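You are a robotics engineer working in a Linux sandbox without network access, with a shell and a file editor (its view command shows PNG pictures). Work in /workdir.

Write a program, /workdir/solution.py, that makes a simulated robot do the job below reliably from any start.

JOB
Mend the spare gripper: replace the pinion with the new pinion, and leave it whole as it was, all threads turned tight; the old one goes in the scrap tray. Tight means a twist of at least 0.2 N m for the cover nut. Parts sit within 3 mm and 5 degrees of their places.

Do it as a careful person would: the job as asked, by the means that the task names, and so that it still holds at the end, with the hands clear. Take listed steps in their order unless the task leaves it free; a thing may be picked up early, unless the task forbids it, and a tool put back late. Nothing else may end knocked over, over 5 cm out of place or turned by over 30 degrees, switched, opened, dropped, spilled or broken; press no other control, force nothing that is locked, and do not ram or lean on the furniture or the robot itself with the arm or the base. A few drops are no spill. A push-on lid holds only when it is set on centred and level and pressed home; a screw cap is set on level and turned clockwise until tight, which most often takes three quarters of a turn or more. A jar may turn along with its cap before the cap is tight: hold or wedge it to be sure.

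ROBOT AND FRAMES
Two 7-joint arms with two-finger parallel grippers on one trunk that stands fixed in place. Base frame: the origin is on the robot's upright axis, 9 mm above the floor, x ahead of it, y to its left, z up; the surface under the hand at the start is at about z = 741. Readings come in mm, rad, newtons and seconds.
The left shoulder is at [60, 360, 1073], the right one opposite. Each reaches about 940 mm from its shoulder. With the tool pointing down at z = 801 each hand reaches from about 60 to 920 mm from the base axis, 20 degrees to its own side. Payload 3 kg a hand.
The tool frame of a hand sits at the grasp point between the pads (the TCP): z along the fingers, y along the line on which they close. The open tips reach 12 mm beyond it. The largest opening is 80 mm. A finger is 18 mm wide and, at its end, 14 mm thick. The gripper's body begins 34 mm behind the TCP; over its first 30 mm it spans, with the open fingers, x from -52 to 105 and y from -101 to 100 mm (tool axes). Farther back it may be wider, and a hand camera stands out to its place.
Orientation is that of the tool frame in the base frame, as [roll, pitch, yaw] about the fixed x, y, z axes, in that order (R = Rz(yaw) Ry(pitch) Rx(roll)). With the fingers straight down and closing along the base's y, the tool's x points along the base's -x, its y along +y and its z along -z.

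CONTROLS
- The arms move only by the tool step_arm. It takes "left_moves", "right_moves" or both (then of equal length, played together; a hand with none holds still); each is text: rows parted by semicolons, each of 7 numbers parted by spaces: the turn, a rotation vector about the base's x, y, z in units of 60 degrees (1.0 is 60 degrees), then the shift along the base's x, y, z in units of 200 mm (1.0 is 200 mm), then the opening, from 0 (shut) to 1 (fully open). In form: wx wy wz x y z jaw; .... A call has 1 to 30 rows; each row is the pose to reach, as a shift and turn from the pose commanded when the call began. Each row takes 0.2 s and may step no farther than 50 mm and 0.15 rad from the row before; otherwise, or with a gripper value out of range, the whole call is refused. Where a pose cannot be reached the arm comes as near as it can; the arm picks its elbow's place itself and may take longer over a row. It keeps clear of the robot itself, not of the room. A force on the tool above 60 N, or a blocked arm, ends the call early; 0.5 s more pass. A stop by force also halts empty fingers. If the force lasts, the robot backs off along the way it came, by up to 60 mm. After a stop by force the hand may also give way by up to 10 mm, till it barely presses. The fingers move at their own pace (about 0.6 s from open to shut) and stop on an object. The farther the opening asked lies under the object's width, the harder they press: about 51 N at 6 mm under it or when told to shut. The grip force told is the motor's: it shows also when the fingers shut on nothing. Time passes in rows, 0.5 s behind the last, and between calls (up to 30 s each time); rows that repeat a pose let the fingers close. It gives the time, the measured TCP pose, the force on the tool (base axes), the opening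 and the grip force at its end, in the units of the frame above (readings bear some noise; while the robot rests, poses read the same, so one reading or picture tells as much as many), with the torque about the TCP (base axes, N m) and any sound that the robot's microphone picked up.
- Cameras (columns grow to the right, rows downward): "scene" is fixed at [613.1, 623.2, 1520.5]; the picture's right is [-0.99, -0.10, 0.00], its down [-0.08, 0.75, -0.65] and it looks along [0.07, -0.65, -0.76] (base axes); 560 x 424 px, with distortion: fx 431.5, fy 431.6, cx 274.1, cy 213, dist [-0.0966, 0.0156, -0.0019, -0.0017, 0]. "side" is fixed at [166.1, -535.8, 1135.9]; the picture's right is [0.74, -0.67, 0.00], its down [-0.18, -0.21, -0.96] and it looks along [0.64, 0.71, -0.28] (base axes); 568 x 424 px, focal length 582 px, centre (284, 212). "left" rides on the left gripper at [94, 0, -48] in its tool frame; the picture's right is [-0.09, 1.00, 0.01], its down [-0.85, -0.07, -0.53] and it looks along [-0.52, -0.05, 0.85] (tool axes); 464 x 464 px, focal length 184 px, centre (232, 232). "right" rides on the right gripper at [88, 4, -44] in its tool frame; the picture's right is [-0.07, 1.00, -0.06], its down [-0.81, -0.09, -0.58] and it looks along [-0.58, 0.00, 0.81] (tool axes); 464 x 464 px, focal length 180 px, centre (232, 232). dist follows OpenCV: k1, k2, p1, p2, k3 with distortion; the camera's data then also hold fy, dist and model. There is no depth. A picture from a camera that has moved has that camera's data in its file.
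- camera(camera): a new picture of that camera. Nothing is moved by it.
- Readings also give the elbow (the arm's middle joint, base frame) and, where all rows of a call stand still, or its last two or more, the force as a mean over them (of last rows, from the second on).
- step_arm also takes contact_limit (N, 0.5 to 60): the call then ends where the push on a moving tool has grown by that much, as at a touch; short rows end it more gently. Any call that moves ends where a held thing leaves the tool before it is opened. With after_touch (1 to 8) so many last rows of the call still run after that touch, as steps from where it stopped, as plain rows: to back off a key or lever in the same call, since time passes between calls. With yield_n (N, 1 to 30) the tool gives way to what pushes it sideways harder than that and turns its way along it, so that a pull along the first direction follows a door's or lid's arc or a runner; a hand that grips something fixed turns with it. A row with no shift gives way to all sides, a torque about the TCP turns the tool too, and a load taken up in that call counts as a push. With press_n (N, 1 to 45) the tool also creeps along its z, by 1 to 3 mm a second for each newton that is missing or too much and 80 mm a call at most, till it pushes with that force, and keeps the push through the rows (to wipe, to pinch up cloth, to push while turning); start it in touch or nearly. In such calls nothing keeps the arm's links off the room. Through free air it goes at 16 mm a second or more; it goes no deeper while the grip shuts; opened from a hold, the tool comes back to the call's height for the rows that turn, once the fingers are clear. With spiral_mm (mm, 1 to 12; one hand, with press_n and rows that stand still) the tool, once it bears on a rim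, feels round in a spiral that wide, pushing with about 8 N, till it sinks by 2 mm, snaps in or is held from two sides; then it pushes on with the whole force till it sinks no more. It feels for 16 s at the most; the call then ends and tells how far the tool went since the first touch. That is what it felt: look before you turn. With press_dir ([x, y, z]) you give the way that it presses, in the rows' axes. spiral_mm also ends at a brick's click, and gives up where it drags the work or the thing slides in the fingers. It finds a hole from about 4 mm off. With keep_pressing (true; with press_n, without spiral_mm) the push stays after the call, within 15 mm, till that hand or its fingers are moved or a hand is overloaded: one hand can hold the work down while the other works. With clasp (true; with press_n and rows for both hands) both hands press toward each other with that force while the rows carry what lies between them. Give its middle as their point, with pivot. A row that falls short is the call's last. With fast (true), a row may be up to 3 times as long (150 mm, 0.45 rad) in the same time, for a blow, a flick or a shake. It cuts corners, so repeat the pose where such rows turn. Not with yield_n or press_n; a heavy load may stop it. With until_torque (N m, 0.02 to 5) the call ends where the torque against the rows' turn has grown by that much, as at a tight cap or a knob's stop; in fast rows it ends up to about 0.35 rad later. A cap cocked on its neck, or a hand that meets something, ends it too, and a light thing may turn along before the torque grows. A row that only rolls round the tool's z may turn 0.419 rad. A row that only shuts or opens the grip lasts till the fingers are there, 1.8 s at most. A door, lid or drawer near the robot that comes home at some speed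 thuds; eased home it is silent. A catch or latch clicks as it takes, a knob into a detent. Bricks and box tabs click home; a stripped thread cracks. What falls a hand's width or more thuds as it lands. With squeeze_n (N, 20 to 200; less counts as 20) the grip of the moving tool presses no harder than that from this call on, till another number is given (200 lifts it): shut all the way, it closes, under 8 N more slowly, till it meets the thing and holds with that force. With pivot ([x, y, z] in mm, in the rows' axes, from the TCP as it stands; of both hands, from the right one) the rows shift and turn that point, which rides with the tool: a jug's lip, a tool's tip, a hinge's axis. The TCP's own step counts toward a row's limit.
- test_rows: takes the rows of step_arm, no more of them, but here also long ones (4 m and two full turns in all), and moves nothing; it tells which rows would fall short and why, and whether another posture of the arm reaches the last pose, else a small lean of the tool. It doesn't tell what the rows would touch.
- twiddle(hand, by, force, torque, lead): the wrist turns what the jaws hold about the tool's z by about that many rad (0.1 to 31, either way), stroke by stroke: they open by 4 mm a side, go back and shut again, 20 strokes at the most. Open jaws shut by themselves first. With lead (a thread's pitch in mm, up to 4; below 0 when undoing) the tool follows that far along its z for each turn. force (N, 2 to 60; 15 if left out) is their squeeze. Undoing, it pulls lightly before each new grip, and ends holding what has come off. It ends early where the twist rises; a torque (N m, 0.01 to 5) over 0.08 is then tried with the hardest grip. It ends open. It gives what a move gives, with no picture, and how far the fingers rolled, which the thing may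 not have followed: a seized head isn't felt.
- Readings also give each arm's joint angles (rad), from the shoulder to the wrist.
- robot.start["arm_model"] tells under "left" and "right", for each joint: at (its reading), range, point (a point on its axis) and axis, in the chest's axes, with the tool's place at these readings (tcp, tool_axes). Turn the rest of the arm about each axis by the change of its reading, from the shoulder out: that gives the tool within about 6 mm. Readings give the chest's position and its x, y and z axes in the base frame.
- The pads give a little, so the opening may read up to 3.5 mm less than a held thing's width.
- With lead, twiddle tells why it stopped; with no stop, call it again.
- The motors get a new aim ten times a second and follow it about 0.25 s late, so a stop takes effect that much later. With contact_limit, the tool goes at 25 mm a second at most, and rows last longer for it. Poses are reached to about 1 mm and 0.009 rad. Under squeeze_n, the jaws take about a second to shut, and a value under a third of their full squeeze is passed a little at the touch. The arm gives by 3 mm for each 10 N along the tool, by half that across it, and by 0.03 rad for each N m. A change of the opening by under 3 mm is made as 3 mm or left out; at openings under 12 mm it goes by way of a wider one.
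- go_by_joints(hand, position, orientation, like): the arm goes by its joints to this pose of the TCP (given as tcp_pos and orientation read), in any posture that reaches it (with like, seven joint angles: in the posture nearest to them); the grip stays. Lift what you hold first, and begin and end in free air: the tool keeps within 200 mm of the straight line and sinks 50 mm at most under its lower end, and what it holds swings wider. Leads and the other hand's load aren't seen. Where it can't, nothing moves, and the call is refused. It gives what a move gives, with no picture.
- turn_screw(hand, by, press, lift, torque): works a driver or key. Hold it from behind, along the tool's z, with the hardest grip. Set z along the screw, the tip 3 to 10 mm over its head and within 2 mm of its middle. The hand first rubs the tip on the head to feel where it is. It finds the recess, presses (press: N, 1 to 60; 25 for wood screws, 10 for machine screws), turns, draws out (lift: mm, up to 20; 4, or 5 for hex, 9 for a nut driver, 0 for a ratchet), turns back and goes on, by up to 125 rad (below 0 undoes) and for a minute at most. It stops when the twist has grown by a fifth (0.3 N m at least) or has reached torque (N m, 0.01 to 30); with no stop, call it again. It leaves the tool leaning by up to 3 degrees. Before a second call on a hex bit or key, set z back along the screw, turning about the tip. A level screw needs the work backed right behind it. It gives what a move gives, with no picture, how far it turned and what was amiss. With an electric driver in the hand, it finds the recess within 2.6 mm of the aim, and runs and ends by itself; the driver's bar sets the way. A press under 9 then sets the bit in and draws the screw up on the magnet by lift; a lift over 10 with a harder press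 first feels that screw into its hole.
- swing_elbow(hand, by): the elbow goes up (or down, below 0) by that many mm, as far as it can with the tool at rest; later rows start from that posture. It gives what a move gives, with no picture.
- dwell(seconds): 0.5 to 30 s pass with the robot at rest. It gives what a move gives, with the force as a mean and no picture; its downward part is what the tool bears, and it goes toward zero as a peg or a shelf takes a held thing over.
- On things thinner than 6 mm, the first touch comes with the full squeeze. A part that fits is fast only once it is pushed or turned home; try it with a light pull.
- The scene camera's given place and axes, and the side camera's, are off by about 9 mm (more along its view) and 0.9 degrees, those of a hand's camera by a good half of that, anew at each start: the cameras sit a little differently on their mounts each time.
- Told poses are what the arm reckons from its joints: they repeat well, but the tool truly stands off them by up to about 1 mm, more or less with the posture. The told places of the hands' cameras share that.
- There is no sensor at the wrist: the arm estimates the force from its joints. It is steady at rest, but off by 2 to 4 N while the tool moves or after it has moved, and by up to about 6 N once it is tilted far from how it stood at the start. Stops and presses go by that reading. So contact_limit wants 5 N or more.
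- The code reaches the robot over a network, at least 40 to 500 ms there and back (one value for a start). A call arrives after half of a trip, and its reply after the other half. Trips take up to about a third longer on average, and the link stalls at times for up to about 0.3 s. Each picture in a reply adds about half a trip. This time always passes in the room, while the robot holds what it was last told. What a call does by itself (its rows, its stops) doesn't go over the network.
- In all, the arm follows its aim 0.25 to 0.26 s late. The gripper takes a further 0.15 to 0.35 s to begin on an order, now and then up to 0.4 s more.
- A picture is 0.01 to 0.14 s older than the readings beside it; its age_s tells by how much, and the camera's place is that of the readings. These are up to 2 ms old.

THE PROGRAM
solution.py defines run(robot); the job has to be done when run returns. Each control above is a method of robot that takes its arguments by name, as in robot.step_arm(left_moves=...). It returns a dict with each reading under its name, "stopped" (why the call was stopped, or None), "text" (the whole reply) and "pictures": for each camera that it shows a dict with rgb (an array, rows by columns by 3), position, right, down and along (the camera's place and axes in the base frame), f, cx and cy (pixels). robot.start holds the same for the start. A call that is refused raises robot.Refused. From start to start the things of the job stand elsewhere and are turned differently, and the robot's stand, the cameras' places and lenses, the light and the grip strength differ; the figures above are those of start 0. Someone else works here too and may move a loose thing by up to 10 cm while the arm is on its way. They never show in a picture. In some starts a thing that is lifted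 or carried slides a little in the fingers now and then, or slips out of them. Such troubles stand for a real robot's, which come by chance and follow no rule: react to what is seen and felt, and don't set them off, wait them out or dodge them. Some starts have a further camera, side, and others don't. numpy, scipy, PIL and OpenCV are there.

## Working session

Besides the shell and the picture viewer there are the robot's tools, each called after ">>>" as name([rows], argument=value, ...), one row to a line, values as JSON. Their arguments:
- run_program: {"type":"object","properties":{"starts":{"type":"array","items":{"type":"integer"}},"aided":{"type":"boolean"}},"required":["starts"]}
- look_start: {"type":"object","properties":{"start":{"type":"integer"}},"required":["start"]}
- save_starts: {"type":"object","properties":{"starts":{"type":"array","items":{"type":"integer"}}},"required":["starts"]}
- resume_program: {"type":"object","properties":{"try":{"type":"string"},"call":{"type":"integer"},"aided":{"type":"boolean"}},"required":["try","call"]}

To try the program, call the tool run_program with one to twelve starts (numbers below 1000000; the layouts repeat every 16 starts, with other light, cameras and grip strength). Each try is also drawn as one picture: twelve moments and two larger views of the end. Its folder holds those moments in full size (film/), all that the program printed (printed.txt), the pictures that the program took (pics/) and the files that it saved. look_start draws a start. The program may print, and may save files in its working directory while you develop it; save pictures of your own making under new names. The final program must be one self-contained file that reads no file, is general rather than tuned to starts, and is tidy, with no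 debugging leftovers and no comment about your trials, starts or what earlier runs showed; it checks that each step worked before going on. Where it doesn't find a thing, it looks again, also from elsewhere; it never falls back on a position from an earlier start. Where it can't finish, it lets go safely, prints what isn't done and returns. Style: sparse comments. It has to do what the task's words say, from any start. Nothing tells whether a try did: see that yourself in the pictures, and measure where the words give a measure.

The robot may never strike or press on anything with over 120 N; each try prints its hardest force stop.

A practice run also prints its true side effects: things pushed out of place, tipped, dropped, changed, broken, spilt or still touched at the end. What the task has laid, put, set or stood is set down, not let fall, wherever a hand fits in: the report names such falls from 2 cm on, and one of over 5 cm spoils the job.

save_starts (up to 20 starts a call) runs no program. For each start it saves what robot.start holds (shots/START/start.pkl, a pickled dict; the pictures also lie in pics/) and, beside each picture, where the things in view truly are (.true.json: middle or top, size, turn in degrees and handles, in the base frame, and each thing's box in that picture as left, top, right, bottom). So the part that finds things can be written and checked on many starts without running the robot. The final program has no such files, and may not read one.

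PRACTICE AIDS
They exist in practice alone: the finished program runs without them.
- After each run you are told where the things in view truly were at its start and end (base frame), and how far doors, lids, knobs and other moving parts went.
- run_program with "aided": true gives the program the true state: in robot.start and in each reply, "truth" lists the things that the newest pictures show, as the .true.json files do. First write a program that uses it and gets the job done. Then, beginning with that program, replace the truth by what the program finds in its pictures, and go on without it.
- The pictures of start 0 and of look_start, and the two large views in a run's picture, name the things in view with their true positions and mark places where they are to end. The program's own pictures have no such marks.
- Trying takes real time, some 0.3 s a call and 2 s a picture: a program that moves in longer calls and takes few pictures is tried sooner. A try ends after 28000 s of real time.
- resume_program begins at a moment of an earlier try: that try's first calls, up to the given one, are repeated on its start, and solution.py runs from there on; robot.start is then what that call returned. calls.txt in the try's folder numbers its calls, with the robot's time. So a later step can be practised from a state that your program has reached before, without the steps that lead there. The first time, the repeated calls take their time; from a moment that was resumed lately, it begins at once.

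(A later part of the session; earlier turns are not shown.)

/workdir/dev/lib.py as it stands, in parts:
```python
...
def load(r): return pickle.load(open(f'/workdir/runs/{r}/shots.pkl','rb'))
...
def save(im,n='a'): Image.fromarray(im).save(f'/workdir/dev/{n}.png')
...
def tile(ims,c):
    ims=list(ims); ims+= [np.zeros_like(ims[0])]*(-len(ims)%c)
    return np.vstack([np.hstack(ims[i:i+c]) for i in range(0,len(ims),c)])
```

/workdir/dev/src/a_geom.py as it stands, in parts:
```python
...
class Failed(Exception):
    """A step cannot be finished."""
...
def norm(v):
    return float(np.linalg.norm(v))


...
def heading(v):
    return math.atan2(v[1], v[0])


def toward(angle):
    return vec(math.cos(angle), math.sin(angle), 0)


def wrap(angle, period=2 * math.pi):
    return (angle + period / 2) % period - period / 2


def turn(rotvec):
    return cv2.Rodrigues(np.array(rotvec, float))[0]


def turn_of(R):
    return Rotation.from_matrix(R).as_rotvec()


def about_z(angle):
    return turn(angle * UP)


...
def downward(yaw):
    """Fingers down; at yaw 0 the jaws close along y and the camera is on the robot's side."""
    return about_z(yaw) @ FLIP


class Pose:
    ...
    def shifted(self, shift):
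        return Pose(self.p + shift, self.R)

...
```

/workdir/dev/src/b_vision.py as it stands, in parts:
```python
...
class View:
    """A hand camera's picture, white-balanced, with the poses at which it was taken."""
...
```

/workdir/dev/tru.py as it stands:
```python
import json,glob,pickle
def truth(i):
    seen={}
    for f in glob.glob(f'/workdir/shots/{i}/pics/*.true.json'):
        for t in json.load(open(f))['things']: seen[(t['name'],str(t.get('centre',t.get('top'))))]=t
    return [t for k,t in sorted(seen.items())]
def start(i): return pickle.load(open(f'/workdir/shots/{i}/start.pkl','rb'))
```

```bash
cd /workdir; cat dev/src/c_parts.py; cat dev/lib.py dev/t_fix.py
```

```text
# ---------------------------------------------------------------- the parts, at scale 1

DECK = 60.0          # the cover's seat above the table
PLATE = 5.3          # the cover's thickness
STUD = 52.0          # the studs' distance from the shaft
STUD_TOP = 12.7      # heights are from the cover's seat
NUT_SEAT = 5.8
PINION_SEAT = -13.5
SHAFT_TOP = 5.5
PITCH = 1.25
TOOTH = math.pi / 6
TEETH_TOP, HUB_TOP, HUB, BORE, TIP = 11.5, 23.0, 9.5, 4.1, 17.4

COVER = Shape("warm", [corners((-28, -68, 0), (28, 68, PLATE)), lathe((16, PLATE), (16, 20), (14, 22))])
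NUT = Shape("blue", [lathe((13.1, 4.8), (14.05, 5.8), (14.05, 15.1), (12.8, 16.4)), lathe((7.5, 0), (7.5, 4.8))])
PINION = Shape("warm", [lathe((TIP, 0), (TIP, TEETH_TOP)), lathe((HUB, TEETH_TOP), (HUB, HUB_TOP))])
FIXTURE = [(vec(*low), vec(*high)) for low, high in (
    ((-34, -69, -60), (34, 69, 0)), ((-35, -105, -60), (110, 105, -54)), ((34, -27, -60), (90, 27, 0)),
    ((-109, -48, -40), (-34, -27, -11)), ((-109, 27, -40), (-34, 48, -11)), ((-47, -51, -45), (-34, 51, -8)))]


def assembly(x):
    """The closed gripper from its place, yaw, scale, the nuts' lifts and the camera's mount."""
    frame, scale = Pose(x[:3], about_z(x[3])), x[4]
    nuts = [(NUT, frame * Pose((0, side * STUD * scale, NUT_SEAT * scale + lift)))
            for side, lift in zip((-1, 1), x[5:7])]
    return [(COVER, frame)] + nuts, scale, Pose(x[7:10], turn(x[10:13]))


def blobs(view, mask, z):
    """Patches of a mask as (place on the plane z, diameter in mm, pixels)."""
    count, labels, stats, centres = cv2.connectedComponentsWithStats(mask.astype(np.uint8))
    found = []
    for i in range(1, count):
        if stats[i, cv2.CC_STAT_AREA] >= 10:
            place = view.on_plane(centres[i], z)
            q = view.camera.local(place)
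            area = stats[i, cv2.CC_STAT_AREA] * (q[2] / view.f) ** 2 * abs(q[2]) / norm(q)
            found.append((place, 2 * math.sqrt(area / math.pi), np.argwhere(labels == i)[:, ::-1]))
    return found


def spot_gripper(view, z):
    """Pairs of blue nuts with an orange cover between them, as (size in the picture, middle, yaw)."""
    nuts = [place for place, size, _ in blobs(view, view.colour["blue"] > 0.5, z) if 17 < size < 42]
    found = []
    for a, b in itertools.combinations(nuts, 2):
        if 80 < norm(a - b) < 130:
            across = np.cross(unit(b - a), UP)
            patch = np.array([[a + (b - a) * t + across * w - 8 * UP for t in np.linspace(0.3, 0.7, 7)]
                              for w in (-12, 0, 12)])
            if sample(view.colour["warm"], view.project(patch)).mean() > 0.85:
                size = norm(view.project(a) - view.project(b))
                found.append((size, (a + b) / 2, wrap(heading(across), math.pi)))
    return found


def plan_view(view, image, middle, half, step):
    """The image as seen from above on the plane of middle, and the places of its cells."""
    ticks = np.arange(-half, half + step / 2, step)
    places = middle + np.stack(np.meshgrid(ticks, ticks, [0.0], indexing="ij"), -1)[:, :, 0]
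    return sample(image, view.project(places)), places


def roughness(grey):
    """High at corners and small details, low on bare ground and along plain edges."""
    level = np.log(cv2.GaussianBlur(grey, (0, 0), 0.8) + 0.1)
    a, b = np.gradient(level)
    aa, ab, bb = (cv2.GaussianBlur(m, (0, 0), 2.0) for m in (a * a, a * b, b * b))
    return np.sqrt(np.maximum((aa + bb) / 2 - np.sqrt(((aa - bb) / 2) ** 2 + ab ** 2), 0))


def spot_small_things(views, middle, half, visible):
    """Places on the plane of middle where all views show a small thing on bare ground, the clearest first."""
    step = 2.0
    radius = np.hypot(*np.mgrid[-22:23, -22:23]) * step
    kernels = [(radius < 14).astype(np.float32), ((radius > 30) & (radius < 44)).astype(np.float32)]
    scores = []
    for view in views:
        grey, places = plan_view(view, view.grey, middle, half, step)
        seen = visible(view, places).astype(np.float32)
        rough = roughness(grey) * seen
        cover = [cv2.filter2D(seen, -1, k / k.sum()) for k in kernels]
        inner, outer = (cv2.filter2D(rough, -1, k / k.sum()) / np.maximum(c, 0.05) for k, c in zip(kernels, cover))
        scores.append(np.where((cover[0] > 0.5) & (cover[1] > 0.3), inner / (outer + 0.004), np.inf))
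    scores = np.sort(scores, axis=0)
    score = np.where(np.isfinite(scores[1]), scores[0], 0)
    peaks = np.argwhere((score == ndimage.maximum_filter(score, 21)) & (score > 1.8))
    return sorted(((score[i, j], places[i, j]) for i, j in peaks), key=lambda peak: -peak[0])


def spot_tray(view, z, others):
    """The largest red patch of a tray's size as (pose, half sizes), or None."""
    mask = cv2.morphologyEx((view.colour["warm"] > 0.5).astype(np.uint8), cv2.MORPH_OPEN, np.ones((3, 3)))
    for points in others:
        cv2.fillConvexPoly(mask, np.int32(np.clip(outline(view, points)[1], -4000, 4000)), 0)
    for _, size, pixels in sorted(blobs(view, mask, z), key=lambda blob: -len(blob[2])):
        (x, y), sides, angle = cv2.minAreaRect(view.on_plane(pixels, z)[:, :2].astype(np.float32))
        if size > 70 and 75 < min(sides) < 150 and 100 < max(sides) < 175:
            return Pose((x, y, z), about_z(math.radians(angle))), vec(*sides) / 2
    return None


class PinionPattern:
    """Pairs of points on a standing pinion, of which the first is the brighter."""

    def __init__(self):
        teeth = np.vstack([ring(r, TEETH_TOP, 12) for r in (12.5, 14, 15.5)])
        flanks = [teeth @ about_z(side * 0.4 * TOOTH) for side in (-1, 1)]
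        self.bright = np.vstack([ring(BORE + 1.4, HUB_TOP - 0.5, 36), ring(HUB - 1.2, HUB_TOP - 0.3, 36), teeth, teeth])
        self.dark = np.vstack([ring(BORE - 1, HUB_TOP - 0.5, 36), ring(HUB + 0.9, HUB_TOP - 0.3, 36)] + flanks)
        self.group = np.repeat([0, 1, 2], [36, 36, 72])

    def contrasts(self, view, pose, scale, weights):
        uv = view.project(pose(np.array([self.bright, self.dark]) * scale))
        level = ndimage.map_coordinates(view.grey, [uv[..., 1], uv[..., 0]], order=1, mode="nearest")
        return weights @ np.clip(np.log((level[0] + 0.1) / (level[1] + 0.1)), -0.3, 0.8)

    def weights(self, view, pose, scale):
        eye = pose.local(view.camera.p) / scale
        seen = view.sees(pose(self.bright * scale), 0.0)
        for z in np.linspace(TEETH_TOP + 2, HUB_TOP, 5):
            passing = self.bright + (eye - self.bright) * (z - TEETH_TOP) / max(eye[2] - TEETH_TOP, 1)
            seen &= (self.group < 2) | (np.hypot(passing[:, 0], passing[:, 1]) > HUB + 1.5)
        rows = np.array([seen & (self.group == g) for g in range(3)], float)
        return rows / np.maximum(rows.sum(1, keepdims=True), 12)


PATTERN = PinionPattern()


def fit_standing_pinion(views, guess, scale, reach=12.0):
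    """Pose of a pinion standing near guess, and the contrasts of its bore, hub and teeth."""
    radius = np.hypot(*np.mgrid[-26:27, -26:27]) * 0.5 / scale
    zones = [radius < 3, (radius > 5.3) & (radius < 8.6), (radius > 10.3) & (radius < 12)]
    kernel = sum(w * zone / zone.sum() for w, zone in zip((-0.6, 1, -0.4), zones))
    score = 0
    for view in views:
        grey, places = plan_view(view, view.grey, guess + UP * (HUB_TOP - 0.5) * scale, reach + 13, 0.5)
        score = score + cv2.filter2D(np.log(grey + 0.1), -1, kernel)[26:-26, 26:-26]
    foot = at_height(places[26:-26, 26:-26][np.unravel_index(score.argmax(), score.shape)], guess[2])
    weights = [PATTERN.weights(view, Pose(foot), scale) for view in views]

    def pose_of(x):
        return Pose(foot + (x[0], x[1], 0), about_z(x[2] / 14))

    def contrasts(x):
        return np.mean([PATTERN.contrasts(v, pose_of(x), scale, w) for v, w in zip(views, weights)], axis=0)

    x = max((vec(0, 0, 14 * TOOTH * k) for k in np.arange(-0.5, 0.5, 0.1)), key=lambda x: contrasts(x)[2])
    x = climb(lambda x: contrasts(x) @ (0.5, 1, 1), x)
    return pose_of(x), contrasts(x)


def climb(score, start, size=0.5):
    simplex = np.vstack([start, start + size * np.eye(len(start))])
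    options = {"initial_simplex": simplex, "xatol": 0.02, "fatol": 1e-4, "maxfev": 150 * len(start)}
    return minimize(lambda x: -score(x), start, method="Nelder-Mead", options=options).x
import glob,pickle,sys,time
import numpy as np
np.set_printoptions(suppress=True,precision=2,linewidth=220)
exec(''.join(open(f).read() for f in sorted(glob.glob('/workdir/dev/src/*.py'))))
from PIL import Image
def load(r): return pickle.load(open(f'/workdir/runs/{r}/shots.pkl','rb'))
def V(p,mount=None): return View(p,Pose(p['tcp'],p['R']),p['width'],mount)
def save(im,n='a'): Image.fromarray(im).save(f'/workdir/dev/{n}.png')
def show(v,X,rad,sz=400,pts=(),g=110):
    q=v.project(np.array(X,float)); w=rad*v.f/v.camera.local(X)[2]; k=2*w/sz
    im=cv2.warpAffine(v.rgb,np.array([[k,0,q[0]-w],[0,k,q[1]-w]]),(sz,sz),flags=cv2.INTER_CUBIC|cv2.WARP_INVERSE_MAP)
    im=np.clip(im*g,0,255).astype(np.uint8)
    if len(pts):
        for u in (v.project(np.array(pts,float))-q+w)/k:
            if abs(u).max()<1e4: cv2.circle(im,(int(round(u[0])),int(round(u[1]))),1,(0,255,0),-1)
    return im
def cpts(v,parts,s,m=3): return np.vstack([parts[i][1](contour(v,parts,i,s,m)[0]*s) for i in range(len(parts))])
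def tile(ims,c):
    ims=list(ims); ims+= [np.zeros_like(ims[0])]*(-len(ims)%c)
    return np.vstack([np.hstack(ims[i:i+c]) for i in range(0,len(ims),c)])
from lib import *
from tru import truth
def calib(r,h,run='014'):
    S=load(run+'_start%d'%r); T=truth(r%16); cov=[t for t in T if t['name']=='gear cover'][0]
    vs=[V(p) for p in S if p['cam']==h]
    x0=cov['centre'][:2]+[cov['foot_top_z'][0],math.radians(cov['yaw']+90),cov['size'][0]/136,0,0]+[0]*6
    x,a=fit_outlines(vs[:8],assembly,x0,[20,20,20,.2,.1,2,2,8,8,10,.015,.015,.015],(16,12,8,5,3,2,2),5)
    for v in vs: v.remount(assembly(x)[2])
    return vs,x
def wire(b):
    P=[]
    c=corners(*b)
    for i in range(8):
        for j in (1,2,4):
            if not i&j: P+=list(np.linspace(c[i],c[i|j],int(norm(c[i]-c[i|j])/5)+1))
    return np.array(P)
if __name__=='__main__':
    ims=[]
    for r,h,ks in [(6,'right',(0,1,4)),(11,'right',(7,9,10))]:
        vs,x=calib(r,h); F=Pose(x[:3],about_z(x[3]))
        for k in ks: ims.append(show(vs[k],F((-15,0,-30)),125,640,F(np.vstack([wire(b) for b in FIXTURE])*x[4])))
    save(tile(ims,3))
```

```bash
cd /workdir; cat solution.py; cat dev/base0.py; cat dev/tru.py dev/t2.py
```

```text
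import math, pickle, json
import numpy as np
from scipy.spatial.transform import Rotation as Rot

def down(yaw, lean=0.0):
    """yaw 0: camera on the robot's side, jaws along y. lean>0 makes the camera look more straight down."""
    return Rot.from_euler('z', yaw).as_matrix() @ Rot.from_euler('y', lean).as_matrix() @ np.diag([-1., 1., -1.])

class Bot:
    def __init__(s, robot):
        s.r = robot; s.last = robot.start; s.n = 0; s.truth = robot.start.get('truth'); s.shots=[]
    def call(s, name, quiet=False, **k):
        o = getattr(s.r, name)(**k)
        if 'left_tcp_pos' in o: s.last = o
        if o.get('truth'): s.truth = o['truth']
        s.n += 1
        if not quiet:
            print('##', s.n, name, {a: b for a, b in k.items() if 'moves' not in a}, list(o.get('pictures', {})))
            print('   ', '|', ' | '.join(l.replace('right_','').replace('left_','')[:90] for l in o['text'].split('\n') if not any(w in l for w in ('elbow:', 'chest', 'joint', s.skip))))
        return o
    skip='left_'
    def pose(s, h):
        return np.array(s.last[h + '_tcp_pos'], float), Rot.from_euler('xyz', s.last[h + '_orientation']).as_matrix()
    def move(s, h, p=None, R=None, jaw=None, step=40, hold=0, quiet=True, **k):
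        p0, R0 = s.pose(h)
        p = p0 if p is None else np.array(p, float); R = R0 if R is None else R
        if jaw is not None: s.jaw = jaw
        w = Rot.from_matrix(R @ R0.T).as_rotvec(); d = p - p0
        n = max(1, math.ceil(np.linalg.norm(d) / step), math.ceil(np.linalg.norm(w) / 0.14))
        rows = [list(w * i / n / (math.pi / 3)) + list(d * i / n / 200) + [s.jaw / 80] for i in range(1, n + 1)]
        rows += [rows[-1]] * hold
        return s.call('step_arm', quiet=quiet, **{h + '_moves': ';'.join(' '.join('%.5f' % v for v in r) for r in rows)}, **k)
    jaw = 80
    def shot(s, cam):
        o = s.call('camera', quiet=True, camera=cam)
        p = dict(o['pictures'][cam]); p['cam']=cam
        if cam in('left','right'): p['tcp'], p['R'] = s.pose(cam); p['width']=s.last[cam+'_width']
        p['truth']=o.get('truth')
        s.shots.append(p); pickle.dump(s.shots, open('shots.pkl','wb'))
        return p
    def things(s, name):
        return [t for t in s.truth if t['name'] == name]
    def tr(s, *names):
        print('   T', [(t['name'], t.get('centre'), t['yaw'], t.get('tilt'), t.get('foot_top_z')) for t in s.truth if any(n in t['name'] for n in names)])
SH={'left':np.array([60,360,1073.]),'right':np.array([60,-360,1073.])}
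def slack(h,p,R):
    d=p-207*R[:,2]-SH[h]; a=d@R[:,2]; rho=np.linalg.norm(d-a*R[:,2])
    return 719-math.hypot(rho-88,a)
def run(robot):
    b = Bot(robot)
    cov = b.things('gear cover')[0]; c=np.array(cov['centre']); pin=np.array(b.things('new pinion')[0]['centre'])
    park={'left':[380,400,1040],'right':[380,-400,1040]}
    b.move('left',park['left'],down(0))
    for h in ['right','left']:
        b.skip='left_' if h=='right' else 'right_'
        u=c-SH[h]; u[2]=0; u/=np.linalg.norm(u); y0=math.atan2(u[1],u[0])*0.5
        for yaw,lean,roll,ox,oz in [(0,0,0,40,130),(-1.4,0,0,30,75),(-0.5,0,0.35,30,80),(0,0,0,70,50),(0,0,0,0,45),(0,-0.35,0,30,80),(0.5,0,-0.35,30,80),(1.4,0,0,30,75)]:
            R=Rot.from_euler('xyz',[roll,lean,yaw+y0]).as_matrix()@np.diag([-1.,1,-1])
            p=c-R@[ox,0,oz]
            while slack(h,p,R)<15: p-=3*u
            o=b.move(h,p,R); b.shot(h)
            print(h,np.round(b.pose(h)[0]-p,1),o['stopped'],[l for l in o['text'].split('\n') if 'reach' in l])
        b.move(h,c-u*80+[0,0,120],down(0))
        if h=='right':
            u=pin-SH[h]; u[2]=0; u/=np.linalg.norm(u); R=down(math.atan2(u[1],u[0])*0.5)
            b.move(h,pin-R@[10,0,160],R); b.shot(h)
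            b.move(h,pin-R@[10,0,90],R,jaw=30); b.shot(h)
            for z in [40,40,30,30,20,20]:
                p=pin+[0,0,z]; p0=b.pose(h)[0]; b.move(h,p,R); print('  fine',z,np.round(b.pose(h)[0]-p,1))
                if z==40: b.shot(h)
            b.move(h,pin+[0,0,160])
        b.move(h,park[h],down(0)); b.shot(h)
import math, pickle, json
import numpy as np
from scipy.spatial.transform import Rotation as Rot

def down(yaw, lean=0.0):
    """yaw 0: camera on the robot's side, jaws along y. lean>0 makes the camera look more straight down."""
    return Rot.from_euler('z', yaw).as_matrix() @ Rot.from_euler('y', lean).as_matrix() @ np.diag([-1., 1., -1.])

class Bot:
    def __init__(s, robot):
        s.r = robot; s.last = robot.start; s.n = 0; s.truth = robot.start.get('truth'); s.shots=[]
    def call(s, name, quiet=False, **k):
        o = getattr(s.r, name)(**k)
        if 'left_tcp_pos' in o: s.last = o
        if o.get('truth'): s.truth = o['truth']
        s.n += 1
        if not quiet:
            print('##', s.n, name, {a: b for a, b in k.items() if 'moves' not in a}, list(o.get('pictures', {})))
            print('   ', '|', ' | '.join(l.replace('right_','').replace('left_','')[:90] for l in o['text'].split('\n') if not any(w in l for w in ('elbow:', 'chest', 'joint', s.skip))))
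        return o
    skip='left_'
    def pose(s, h):
        return np.array(s.last[h + '_tcp_pos'], float), Rot.from_euler('xyz', s.last[h + '_orientation']).as_matrix()
    def move(s, h, p=None, R=None, jaw=None, step=40, hold=0, quiet=True, **k):
        p0, R0 = s.pose(h)
        p = p0 if p is None else np.array(p, float); R = R0 if R is None else R
        if jaw is not None: s.jaw = jaw
        w = Rot.from_matrix(R @ R0.T).as_rotvec(); d = p - p0
        n = max(1, math.ceil(np.linalg.norm(d) / step), math.ceil(np.linalg.norm(w) / 0.14))
        rows = [list(w * i / n / (math.pi / 3)) + list(d * i / n / 200) + [s.jaw / 80] for i in range(1, n + 1)]
        rows += [rows[-1]] * hold
        return s.call('step_arm', quiet=quiet, **{h + '_moves': ';'.join(' '.join('%.5f' % v for v in r) for r in rows)}, **k)
    jaw = 80
    def shot(s, cam):
        o = s.call('camera', quiet=True, camera=cam)
        p = dict(o['pictures'][cam]); p['cam']=cam
        if cam in('left','right'): p['tcp'], p['R'] = s.pose(cam); p['width']=s.last[cam+'_width']
        p['truth']=o.get('truth')
        s.shots.append(p); pickle.dump(s.shots, open('shots.pkl','wb'))
        return p
    def things(s, name):
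        return [t for t in s.truth if t['name'] == name]
    def tr(s, *names):
        print('   T', [(t['name'], t.get('centre'), t['yaw'], t.get('tilt'), t.get('foot_top_z')) for t in s.truth if any(n in t['name'] for n in names)])
import json,glob,pickle
def truth(i):
    seen={}
    for f in glob.glob(f'/workdir/shots/{i}/pics/*.true.json'):
        for t in json.load(open(f))['things']: seen[(t['name'],str(t.get('centre',t.get('top'))))]=t
    return [t for k,t in sorted(seen.items())]
def start(i): return pickle.load(open(f'/workdir/shots/{i}/start.pkl','rb'))
from t_fix import *
from tru import start
for i in range(32):
    s=start(i); T=truth(i); cov=[t for t in T if t['name']=='gear cover'][0]; out=[]
    for h in ('left','right'):
        v=View(s['pictures'][h],Pose(s[h+'_tcp_pos'],Rotation.from_euler('xyz',s[h+'_orientation']).as_matrix()),80)
        out.append([(round(a),np.round(m-cov['centre'])[:2].tolist(),round(math.degrees(y)-cov['yaw']-90)) for a,m,y in spot_gripper(v,826)])
    if i%4==0 or not all(len(o)==1 for o in out): print(i,out)
for r in [0,1,3,5,6,9,10,11]:
    vs,x=calib(r,'right'); F=Pose(x[:3],about_z(x[3])); s=x[4]; S=[p for p in load('014_start%d'%r) if p['cam']=='right']
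    tz=x[2]-60*s
    t=[t for t in S[11]['truth']+S[8]['truth'] if t['name']=='new pinion'][0]
    vis=lambda v,P: v.sees(P,5)&~blocked(F.local(v.camera.p)/s,F.local(P)/s,FIXTURE+[(vec(-30,-70,0),vec(30,70,25)),(vec(-35,-105,-60),vec(110,105,-46))],5)
    t0=time.time(); c=spot_small_things([vs[0],vs[8],vs[11]],vec(600,-200,tz+14),330,vis)
    print(r,[(round(float(a),1),np.round(p-t['centre'])[:2].tolist()) for a,p in c[:4]],'%.1fs'%(time.time()-t0))
    for ks in [(8,9),(8,),(9,),(10,)]:
        P,c=fit_standing_pinion([vs[k] for k in ks],vec(t['centre'][0]+4,t['centre'][1]-3,tz),s)
        print('     ',ks,(P.p-t['centre'])[:2],'%.1f'%math.degrees(wrap(P.yaw-math.radians(t['yaw']),TOOTH)),c)
```

View /workdir/start0/pics/000_side.png

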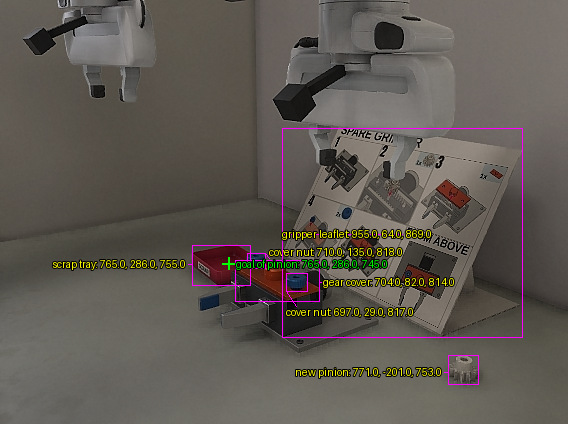

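```bash
cd /workdir/dev; ls ../runs; cat > t3.py <<'E'
from lib import *
for r in ['006_start0','007_start0','008_start0','009_start0']:
    try: S=load(r)
    except Exception as e: print(r,e); continue
    for i,p in enumerate(S): print(r,i,p['cam'],p.get('tcp'),p.get('width'))
E
python t3.py; python - <<'E'
import sys; sys.path.insert(0,'/workdir/dev')
from tru import *
for t in truth(0): print(t)
for i in range(16):
    print(i,[(t['name'][:9],[round(v) for v in t.get('centre',t.get('top'))[:2]],round(t['yaw'])) for t in truth(i) if t['name'] in('gear cover','new pinion','scrap tray') or 'leaf' in t['name']])
E
```

```text
003_start0
004_start0
005_start0
006_start0
007_start0
008_start0
009_start0
010_start0
011_start0
012_start0
013_start0
013_start11
014_start0
014_start1
014_start10
014_start11
014_start3
014_start5
014_start6
014_start9
006_start0 0 left [703.1  82.3 874.8] 55.2
006_start0 1 left [704.2  81.  822.9] 32.5
006_start0 2 left [703.4  83.2 843.6] 32.5
006_start0 3 left [703.6  82.  884.3] 32.5
006_start0 4 left [480.3 330.1 810.8] 55.4
006_start0 5 left [703.7  82.3 864.3] 80.1
006_start0 6 left [773.4  82.4 848.6] 80.1
006_start0 7 side None None
007_start0 0 left [704.4  82.5 813. ] 26.0
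007_start0 1 left [704.   80.8 814.1] 18.5
007_start0 2 left [703.4  83.6 846. ] 18.5
007_start0 3 left [773.8  81.7 856.3] 18.5
007_start0 4 left [765.9 286.  829.1] 40.3
007_start0 5 right [ 771.  -199.9  782.7] 26.3
007_start0 6 right [ 772.  -201.   765.6] 26.3
007_start0 7 right [ 772.  -201.1  766.8] 18.5
007_start0 8 right [ 770.4 -201.3  863.4] 18.5
007_start0 9 right [703.8  82.6 840.8] 18.5
007_start0 10 right [704.9  81.7 833.6] 18.5
008_start0 0 right [705.1  81.5 814.1] 18.5
008_start0 1 right [705.3  81.5 814.1] 18.5
009_start0 0 right [703.7  81.7 868.4] 28.3
009_start0 1 left [703.8  82.  849. ] 32.5
009_start0 2 left [703.5  81.8 874.3] 50.4
009_start0 3 left [709.4 134.  844.3] 27.2
009_start0 4 left [709.  133.8 831.1] 27.2
009_start0 5 left [709.5 133.8 829.9] 42.3
009_start0 6 left [709.2 132.8 829.2] 42.6
{'name': 'cover nut', 'centre': [697.0, 29.0, 817.0], 'size': [29.0, 29.0, 17.0], 'yaw': -97.0, 'tilt': 0, 'foot_top_z': [809.0, 826.0], 'box': [138, 255, 153, 268]}
{'name': 'cover nut', 'centre': [710.0, 135.0, 818.0], 'size': [29.0, 29.0, 17.0], 'yaw': 62.0, 'tilt': 0, 'foot_top_z': [809.0, 827.0], 'box': [187, 256, 201, 269]}
{'name': 'gear cover', 'centre': [704.0, 82.0, 814.0], 'size': [140.0, 58.0, 23.0], 'yaw': -97.0, 'tilt': 0, 'foot_top_z': [803.0, 825.0], 'box': [138, 246, 203, 269]}
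{'name': 'gripper leaflet', 'centre': [955.0, 64.0, 869.0], 'size': [405.0, 186.0, 256.0], 'yaw': -98.0, 'tilt': 0, 'foot_top_z': [741.0, 997.0], 'box': [87, 284, 262, 420]}
{'name': 'new pinion', 'centre': [771.0, -201.0, 753.0], 'size': [36.0, 36.0, 24.0], 'yaw': 56.0, 'tilt': 0, 'foot_top_z': [741.0, 765.0], 'box': [76, 264, 93, 277]}
{'name': 'scrap tray', 'centre': [765.0, 286.0, 755.0], 'size': [120.0, 95.0, 28.0], 'yaw': -100.0, 'tilt': 0, 'foot_top_z': [741.0, 769.0], 'box': [235, 240, 287, 276]}
{'name': 'scrap tray inside', 'top': [765.0, 286.0, 745.0], 'size': [108.0, 84.0], 'yaw': -100.0}
0 [('gear cove', [704, 82], -97), ('gripper l', [955, 64], -98), ('new pinio', [771, -201], 56), ('scrap tra', [765, 286], -100)]
1 [('gear cove', [645, -155], -96), ('new pinio', [379, -340], 132)]
2 [('gear cove', [641, -31], -85), ('gripper l', [885, 45], -86), ('new pinio', [612, -257], 148), ('scrap tra', [623, 232], -105)]
3 [('gear cove', [697, -84], -90), ('new pinio', [842, -313], 180), ('scrap tra', [680, 144], -54)]
4 [('gear cove', [657, 19], -88), ('gripper l', [887, 143], -76), ('new pinio', [742, -132], -56), ('scrap tra', [572, 173], -73)]
5 [('gear cove', [687, -81], -97), ('new pinio', [723, -248], 107), ('scrap tra', [617, 168], -82)]
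6 [('gear cove', [672, -35], -94), ('gripper l', [942, -88], -95), ('new pinio', [775, -233], 4), ('scrap tra', [748, 178], -107)]
7 [('gear cove', [728, -81], -96), ('new pinio', [531, -232], -109), ('scrap tra', [757, 117], -84)]
8 [('gear cove', [697, -25], -84), ('gripper l', [918, -134], -96), ('new pinio', [609, -225], 150), ('scrap tra', [613, 269], -65)]
9 [('gear cove', [801, 112], -83), ('new pinio', [657, -96], 23)]
10 [('gear cove', [753, -95], -92), ('new pinio', [754, -375], 178), ('scrap tra', [859, 134], -69)]
11 [('gear cove', [637, 15], -91), ('gripper l', [870, 80], -89), ('new pinio', [583, -98], 105), ('scrap tra', [659, 293], -113)]
12 [('gear cove', [713, 4], -85), ('new pinio', [597, -56], 46), ('scrap tra', [684, 219], -64)]
13 [('gear cove', [689, -75], -93), ('new pinio', [684, -205], -107), ('scrap tra', [578, 240], -104)]
14 [('gear cove', [696, -2], -87), ('new pinio', [592, -223], 101), ('scrap tra', [590, 253], -49)]
15 [('gear cove', [678, -116], -96), ('gripper l', [906, -204], -109), ('new pinio', [630, -306], 123), ('scrap tra', [556, 129], -67)]
```

```bash
cd /workdir/dev; cat > t3.py <<'E'
from lib import *
ims=[]
for r,i in [('006_start0',0),('006_start0',3),('006_start0',5),('007_start0',2),('007_start0',5),('007_start0',8),('007_start0',10),('009_start0',0),('009_start0',3),('009_start0',4),('009_start0',6),('007_start0',4)]:
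    ims.append(load(r)[i]['rgb'])
save(tile(ims,4))
E
python t3.py
```

```text
(no output)
```

View /workdir/dev/a.png

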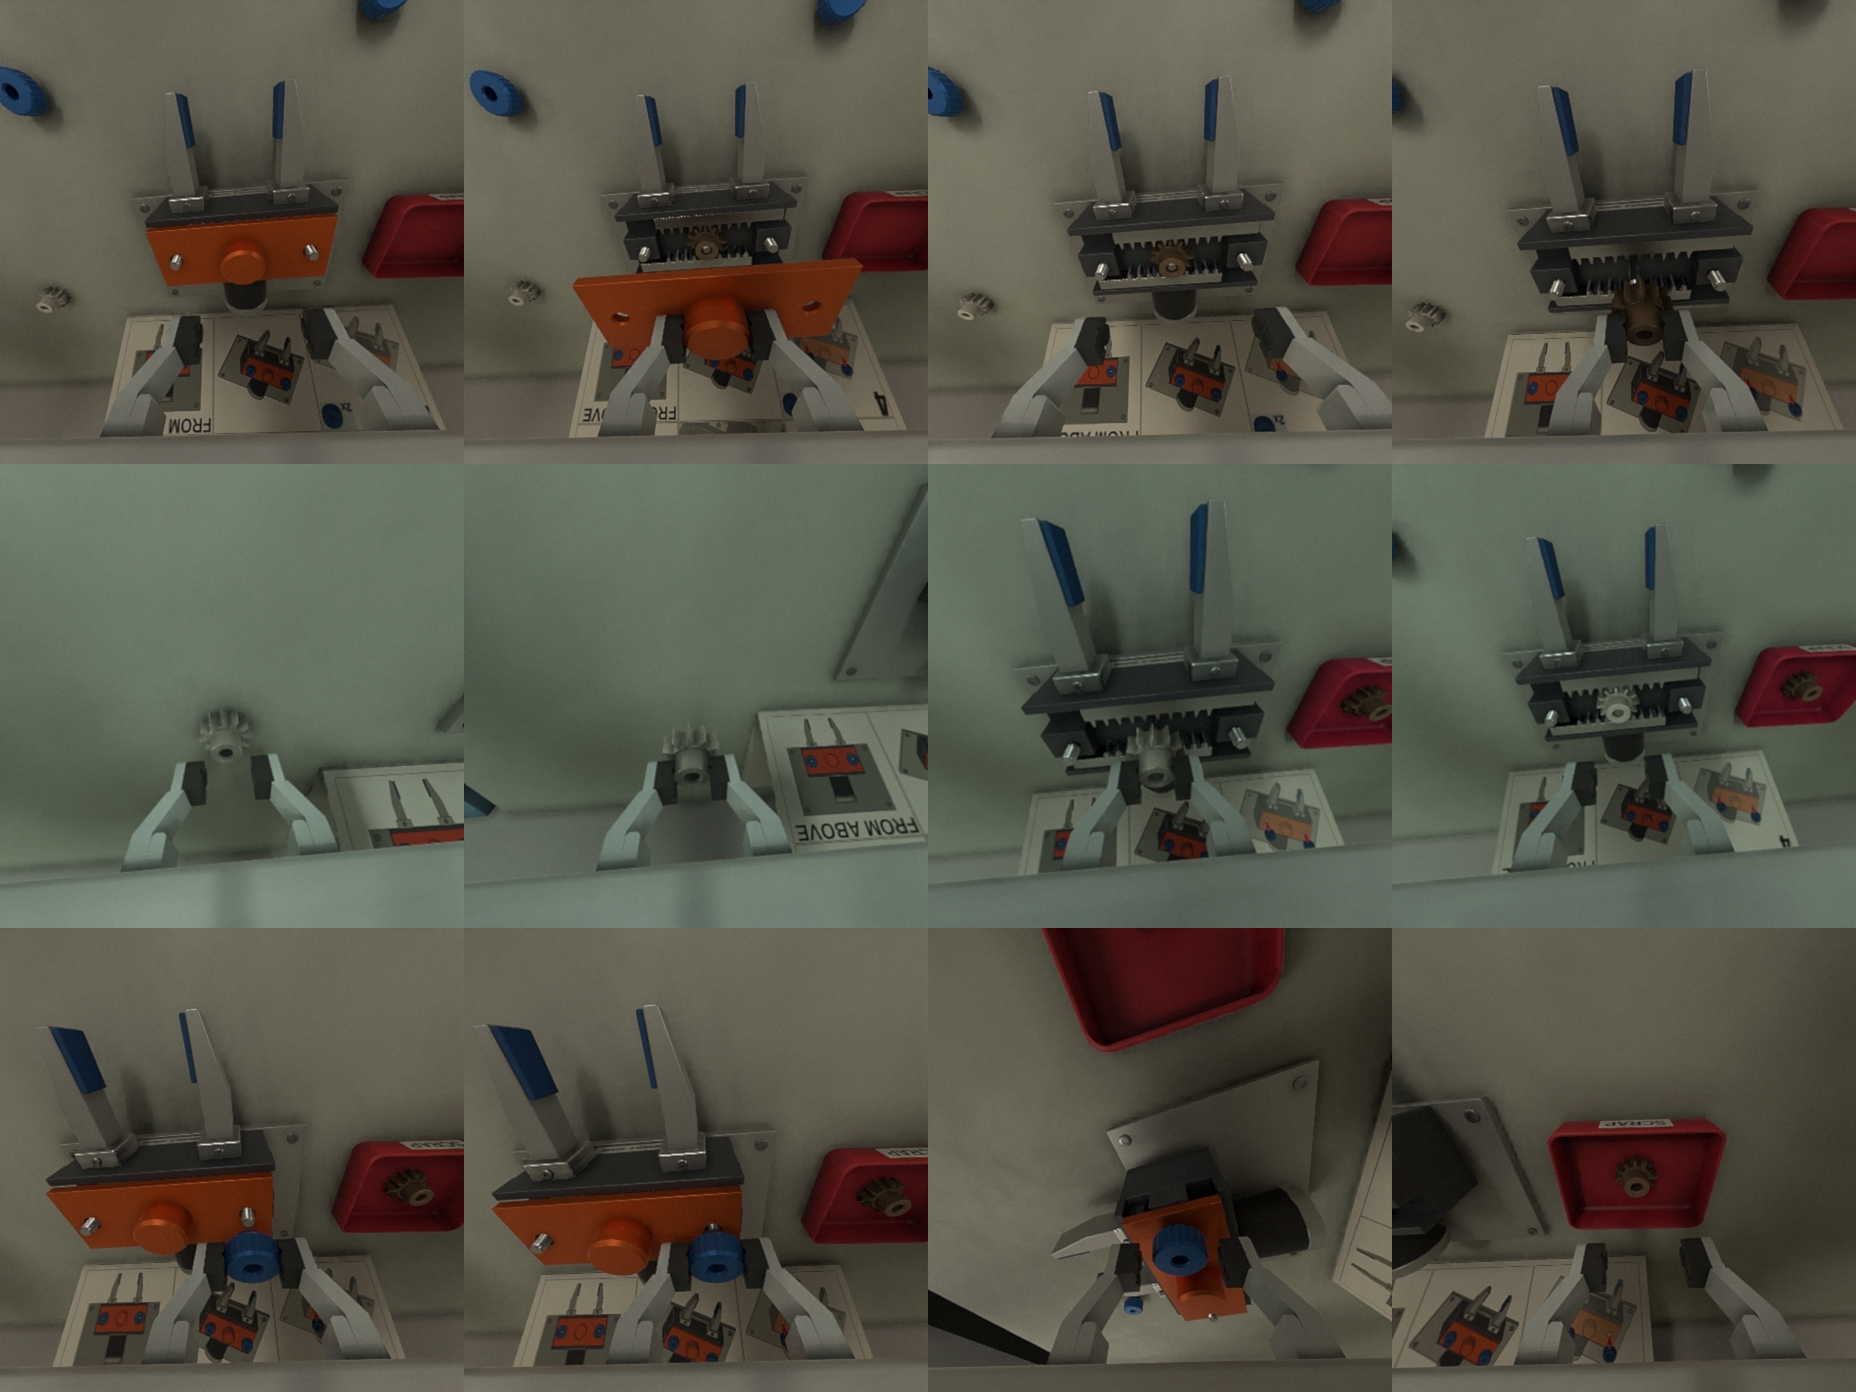

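```bash
cd /workdir/dev; python - <<'E'
from tru import *
import numpy as np
for i in list(range(0,32,3))+[1009,2010]:
    s=start(i); print(i,s['chest position'],np.round(s['chest axes'][0],3),s['left_tcp_pos'],s['right_tcp_pos'],s['left_orientation'],s['right_orientation'])
print(start(0)['arm_model']['left'])
print(start(0).keys())
for i in (9,25,1009,10,26,2010,1,17):
    print(i,[(t['name'][:9],[round(v) for v in t.get('centre',t.get('top'))[:3]],round(t['yaw'])) for t in truth(i) if t['name'] in('gear cover','new pinion','scrap tray') or 'leaf' in t['name']])
E
cat > src/d_arm.py <<'E'


# ---------------------------------------------------------------- the arms

class Rig:
    """The robot and its latest readings."""

    def __init__(self, robot):
        self.robot, self.state = robot, robot.start

    def call(self, control, **arguments):
        reply = getattr(self.robot, control)(**arguments)
        if "left_tcp_pos" in reply:
            self.state = reply
        return reply


class Arm:
    def __init__(self, rig, name):
        self.rig, self.name = rig, name
        self.side = 1 if name == "left" else -1
        self.shoulder = vec(*rig.state["chest position"]) + (60, 360 * self.side, 0)
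        self.home = Pose(self.shoulder + (320, 40 * self.side, -30), downward(0))
        self.aim, self.jaw = self.pose, 80.0
        self.mount = self.frame = None
        self.part = self.grip = None

    def reading(self, key):
        return np.array(self.rig.state[f"{self.name}_{key}"], float)

    @property
    def pose(self):
        return Pose(self.reading("tcp_pos"), Rotation.from_euler("xyz", self.reading("orientation")).as_matrix())

    @property
    def width(self):
        return float(self.reading("width"))

    def outward(self, point):
        return heading(point - self.shoulder)

    def slack(self, pose):
        """How much farther the arm could stretch at this pose."""
        wrist = pose.p - 207 * pose.R[:, 2] - self.shoulder
        axial = wrist @ pose.R[:, 2]
        return 719 - math.hypot(norm(wrist - axial * pose.R[:, 2]) - 88, axial)

    def roll(self, pose):
        """The wrist's turn away from the middle of its range."""
        return wrap(pose.yaw - self.outward(pose.p) + 0.92 * self.side)

    def reaches(self, pose, spare=8.0):
        return self.slack(pose) > spare and abs(self.roll(pose)) < 2.6

    def within_reach(self, pose):
        while self.slack(pose) < 12:
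            pose = pose.shifted(-3 * toward(self.outward(pose.p)))
        return pose

    def route(self, start, goal, step=40.0, swing=0.14):
        """Poses along the straight way, turning the way round that the wrist allows."""
        spin = self.roll(goal) - self.roll(start) + wrap(self.outward(goal.p) - self.outward(start.p))
        lean = turn_of(about_z(-spin) @ goal.R @ start.R.T)
        count = math.ceil(max(norm(goal.p - start.p) / step, (abs(spin) + norm(lean)) / swing, 1))
        return [Pose(start.p + (goal.p - start.p) * t, about_z(spin * t) @ turn(lean * t) @ start.R)
                for t in np.arange(1, count + 1) / count]

    def play(self, poses, **options):
        """Runs through the poses; gives the reason of an early stop, if there was one."""
        for first in range(0, len(poses), 30):
            chunk = poses[first:first + 30]
            rows = [np.r_[turn_of(pose.R @ self.aim.R.T) * 3 / math.pi, (pose.p - self.aim.p) / 200, self.jaw / 80]
                    for pose in chunk]
            text = "; ".join(" ".join(f"{value:.5f}" for value in row) for row in rows)
            stopped = self.rig.call("step_arm", **{f"{self.name}_moves": text}, **options)["stopped"]
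            goal, pose = chunk[-1], self.pose
            shift, twist = pose.p - goal.p, turn_of(pose.R @ goal.R.T)
            astray = norm(shift) > 4 or norm(twist) > 0.07
            share = 1.0 if stopped or astray or "press_n" in options else 0.2
            self.aim = Pose(goal.p + share * shift, turn(share * twist) @ goal.R)
            if stopped:
                return stopped
            if astray and "press_n" not in options:
                return "it fell short"
        return None

    def move(self, *goals, jaw=None, step=40.0, rest=0):
        if jaw is not None:
            self.jaw = min(jaw, 80.0)
        poses = [self.aim]
        for goal in goals:
            poses += self.route(poses[-1], goal, step)
        trouble = self.play(poses[1:] + poses[-1:] * rest)
        if trouble:
            raise Failed(f"the {self.name} arm did not get there: {trouble}")

    def set_jaw(self, opening):
        self.jaw = min(opening, 80.0)
        for _ in range(3):
            self.play([self.aim] * 2)
            if self.reading("finger_force") > 15 if opening == 0 else abs(self.width - self.jaw) < 3.2:
                break

    def touch(self, goal, force=6.0, step=1.5):
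        """Creeps toward the goal; tells whether something was met on the way."""
        return self.play(self.route(self.aim, goal, step), contact_limit=force) is not None

    def look(self):
        picture = self.rig.call("camera", camera=self.name)["pictures"][self.name]
        return View(picture, self.pose, self.width, self.mount)
E
```

```text
0 [-0.1, 0.1, 1072.9] [ 1. -0.  0.] [543.8, 242.9, 1082.1] [633.5, -135.8, 1024.3] [3.142, 0.0, 3.138] [3.141, 0.0, 3.14]
3 [0.0, -0.1, 1073.0] [ 1. -0.  0.] [526.4, 192.0, 1037.2] [435.3, -273.9, 1060.6] [3.142, -0.002, 3.14] [3.141, 0.002, 3.141]
6 [0.2, 0.0, 1073.1] [1. 0. 0.] [536.0, 217.1, 1052.6] [624.6, -272.6, 1101.3] [3.141, 0.0, -3.142] [-3.141, 0.002, 3.141]
9 [0.1, 0.1, 1073.0] [1. 0. 0.] [488.4, 318.3, 1082.8] [657.3, -161.9, 1028.8] [3.142, 0.002, -3.14] [-3.142, -0.002, -3.14]
12 [-0.1, -0.1, 1073.1] [1. 0. 0.] [595.7, 356.0, 1102.5] [580.4, -279.8, 1102.3] [-3.14, 0.0, -3.141] [-3.141, 0.0, -3.141]
15 [-0.0, 0.0, 1073.2] [1. 0. 0.] [651.4, 228.0, 1090.0] [559.3, -324.7, 1048.7] [3.14, -0.002, -3.142] [3.141, 0.0, 3.14]
18 [0.1, -0.0, 1073.1] [1. 0. 0.] [611.9, 196.6, 1088.5] [563.1, -260.7, 1022.3] [3.142, 0.0, 3.141] [3.141, 0.0, 3.141]
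21 [-0.2, -0.0, 1073.0] [ 1. -0.  0.] [528.6, 192.4, 1016.4] [508.3, -230.9, 1083.2] [-3.142, 0.0, 3.14] [3.142, 0.0, 3.141]
24 [0.1, 0.1, 1073.1] [1. 0. 0.] [518.6, 167.0, 1033.1] [509.4, -229.1, 1073.3] [-3.141, 0.0, -3.142] [3.141, 0.0, 3.142]
27 [-0.3, 0.1, 1073.1] [ 1. -0.  0.] [544.2, 223.5, 1043.7] [560.3, -155.2, 1046.3] [3.142, 0.0, 3.142] [-3.142, 0.0, 3.141]
30 [-0.0, 0.1, 1073.0] [ 1. -0.  0.] [565.5, 291.3, 1035.0] [507.7, -177.2, 1028.0] [3.141, 0.0, 3.141] [3.141, 0.0, 3.142]
1009 [0.1, 0.1, 1073.0] [ 1. -0.  0.] [654.7, 103.7, 1057.5] [511.7, -327.5, 1045.6] [3.141, 0.0, 3.14] [3.138, 0.0, 3.136]
2010 [-0.1, -0.1, 1073.0] [ 1. -0.  0.] [679.0, 154.0, 1059.1] [446.8, -289.1, 1076.7] [-3.142, 0.0, 3.142] [3.14, 0.0, -3.142]
{'at': [0.12305, -0.15708, 0.10943, 2.21988, 0.0192, 1.07861, 0.21886], 'range': [[-2.86234, 2.86234], [-1.72788, 1.72788], [-2.86234, 2.86234], [0.10472, 3.03687], [-2.86234, 2.86234], [-0.57596, 3.12414], [-3.64774, 2.07694]], 'point': [[60.0, 360.0, 0.0], [60.0, 360.0, 0.0], [10.9, 366.1, 312.1], [90.2, 347.2, 324.9], [457.9, 262.6, 215.9], [457.9, 262.6, 215.9], [543.7, 243.3, 108.9]], 'axis': [[0.0, 0.0, -1.0], [0.1227, 0.9924, 0.0], [0.1553, -0.0192, -0.9877], [0.2289, 0.9733, 0.0171], [-0.8594, 0.1938, 0.4732], [0.2201, 0.9755, 0.0001], [0.0006, -0.0003, 1.0]], 'slides': [False, False, False, False, False, False, False], 'tcp': [543.6, 243.3, 8.9], 'tool_axes': [[-1.0, 0.0031, 0.0006], [0.0031, 1.0, 0.0003], [-0.0006, 0.0003, -1.0]]}
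dict_keys(['stopped', 'text', 't', 'left_tcp_pos', 'left_orientation', 'left_force', 'left_torque', 'left_width', 'left_finger_force', 'left_joint angles', 'left_elbow', 'right_tcp_pos', 'right_orientation', 'right_force', 'right_torque', 'right_width', 'right_finger_force', 'right_joint angles', 'right_elbow', 'chest position', 'chest axes', 'pictures', 'arm_model'])
9 [('gear cove', [801, 112, 830], -83), ('new pinio', [657, -96, 768], 23)]
25 [('gear cove', [801, 112, 830], -83), ('new pinio', [657, -96, 768], 23)]
1009 [('gear cove', [645, -155, 814], -96), ('gripper l', [903, -153, 883], -94), ('new pinio', [379, -340, 757], 132), ('scrap tra', [732, 120, 759], -97)]
10 [('gear cove', [753, -95, 828], -92), ('new pinio', [754, -375, 767], 178), ('scrap tra', [859, 134, 769], -69)]
26 [('gear cove', [753, -95, 828], -92), ('new pinio', [754, -375, 767], 178), ('scrap tra', [859, 134, 769], -69)]
2010 [('gear cove', [753, -95, 828], -92), ('new pinio', [754, -375, 767], 178), ('scrap tra', [859, 134, 769], -69)]
1 [('gear cove', [645, -155, 814], -96), ('new pinio', [379, -340, 757], 132)]
17 [('gear cove', [645, -155, 814], -96), ('gripper l', [903, -153, 883], -94), ('new pinio', [379, -340, 757], 132), ('scrap tra', [732, 120, 759], -97)]
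```

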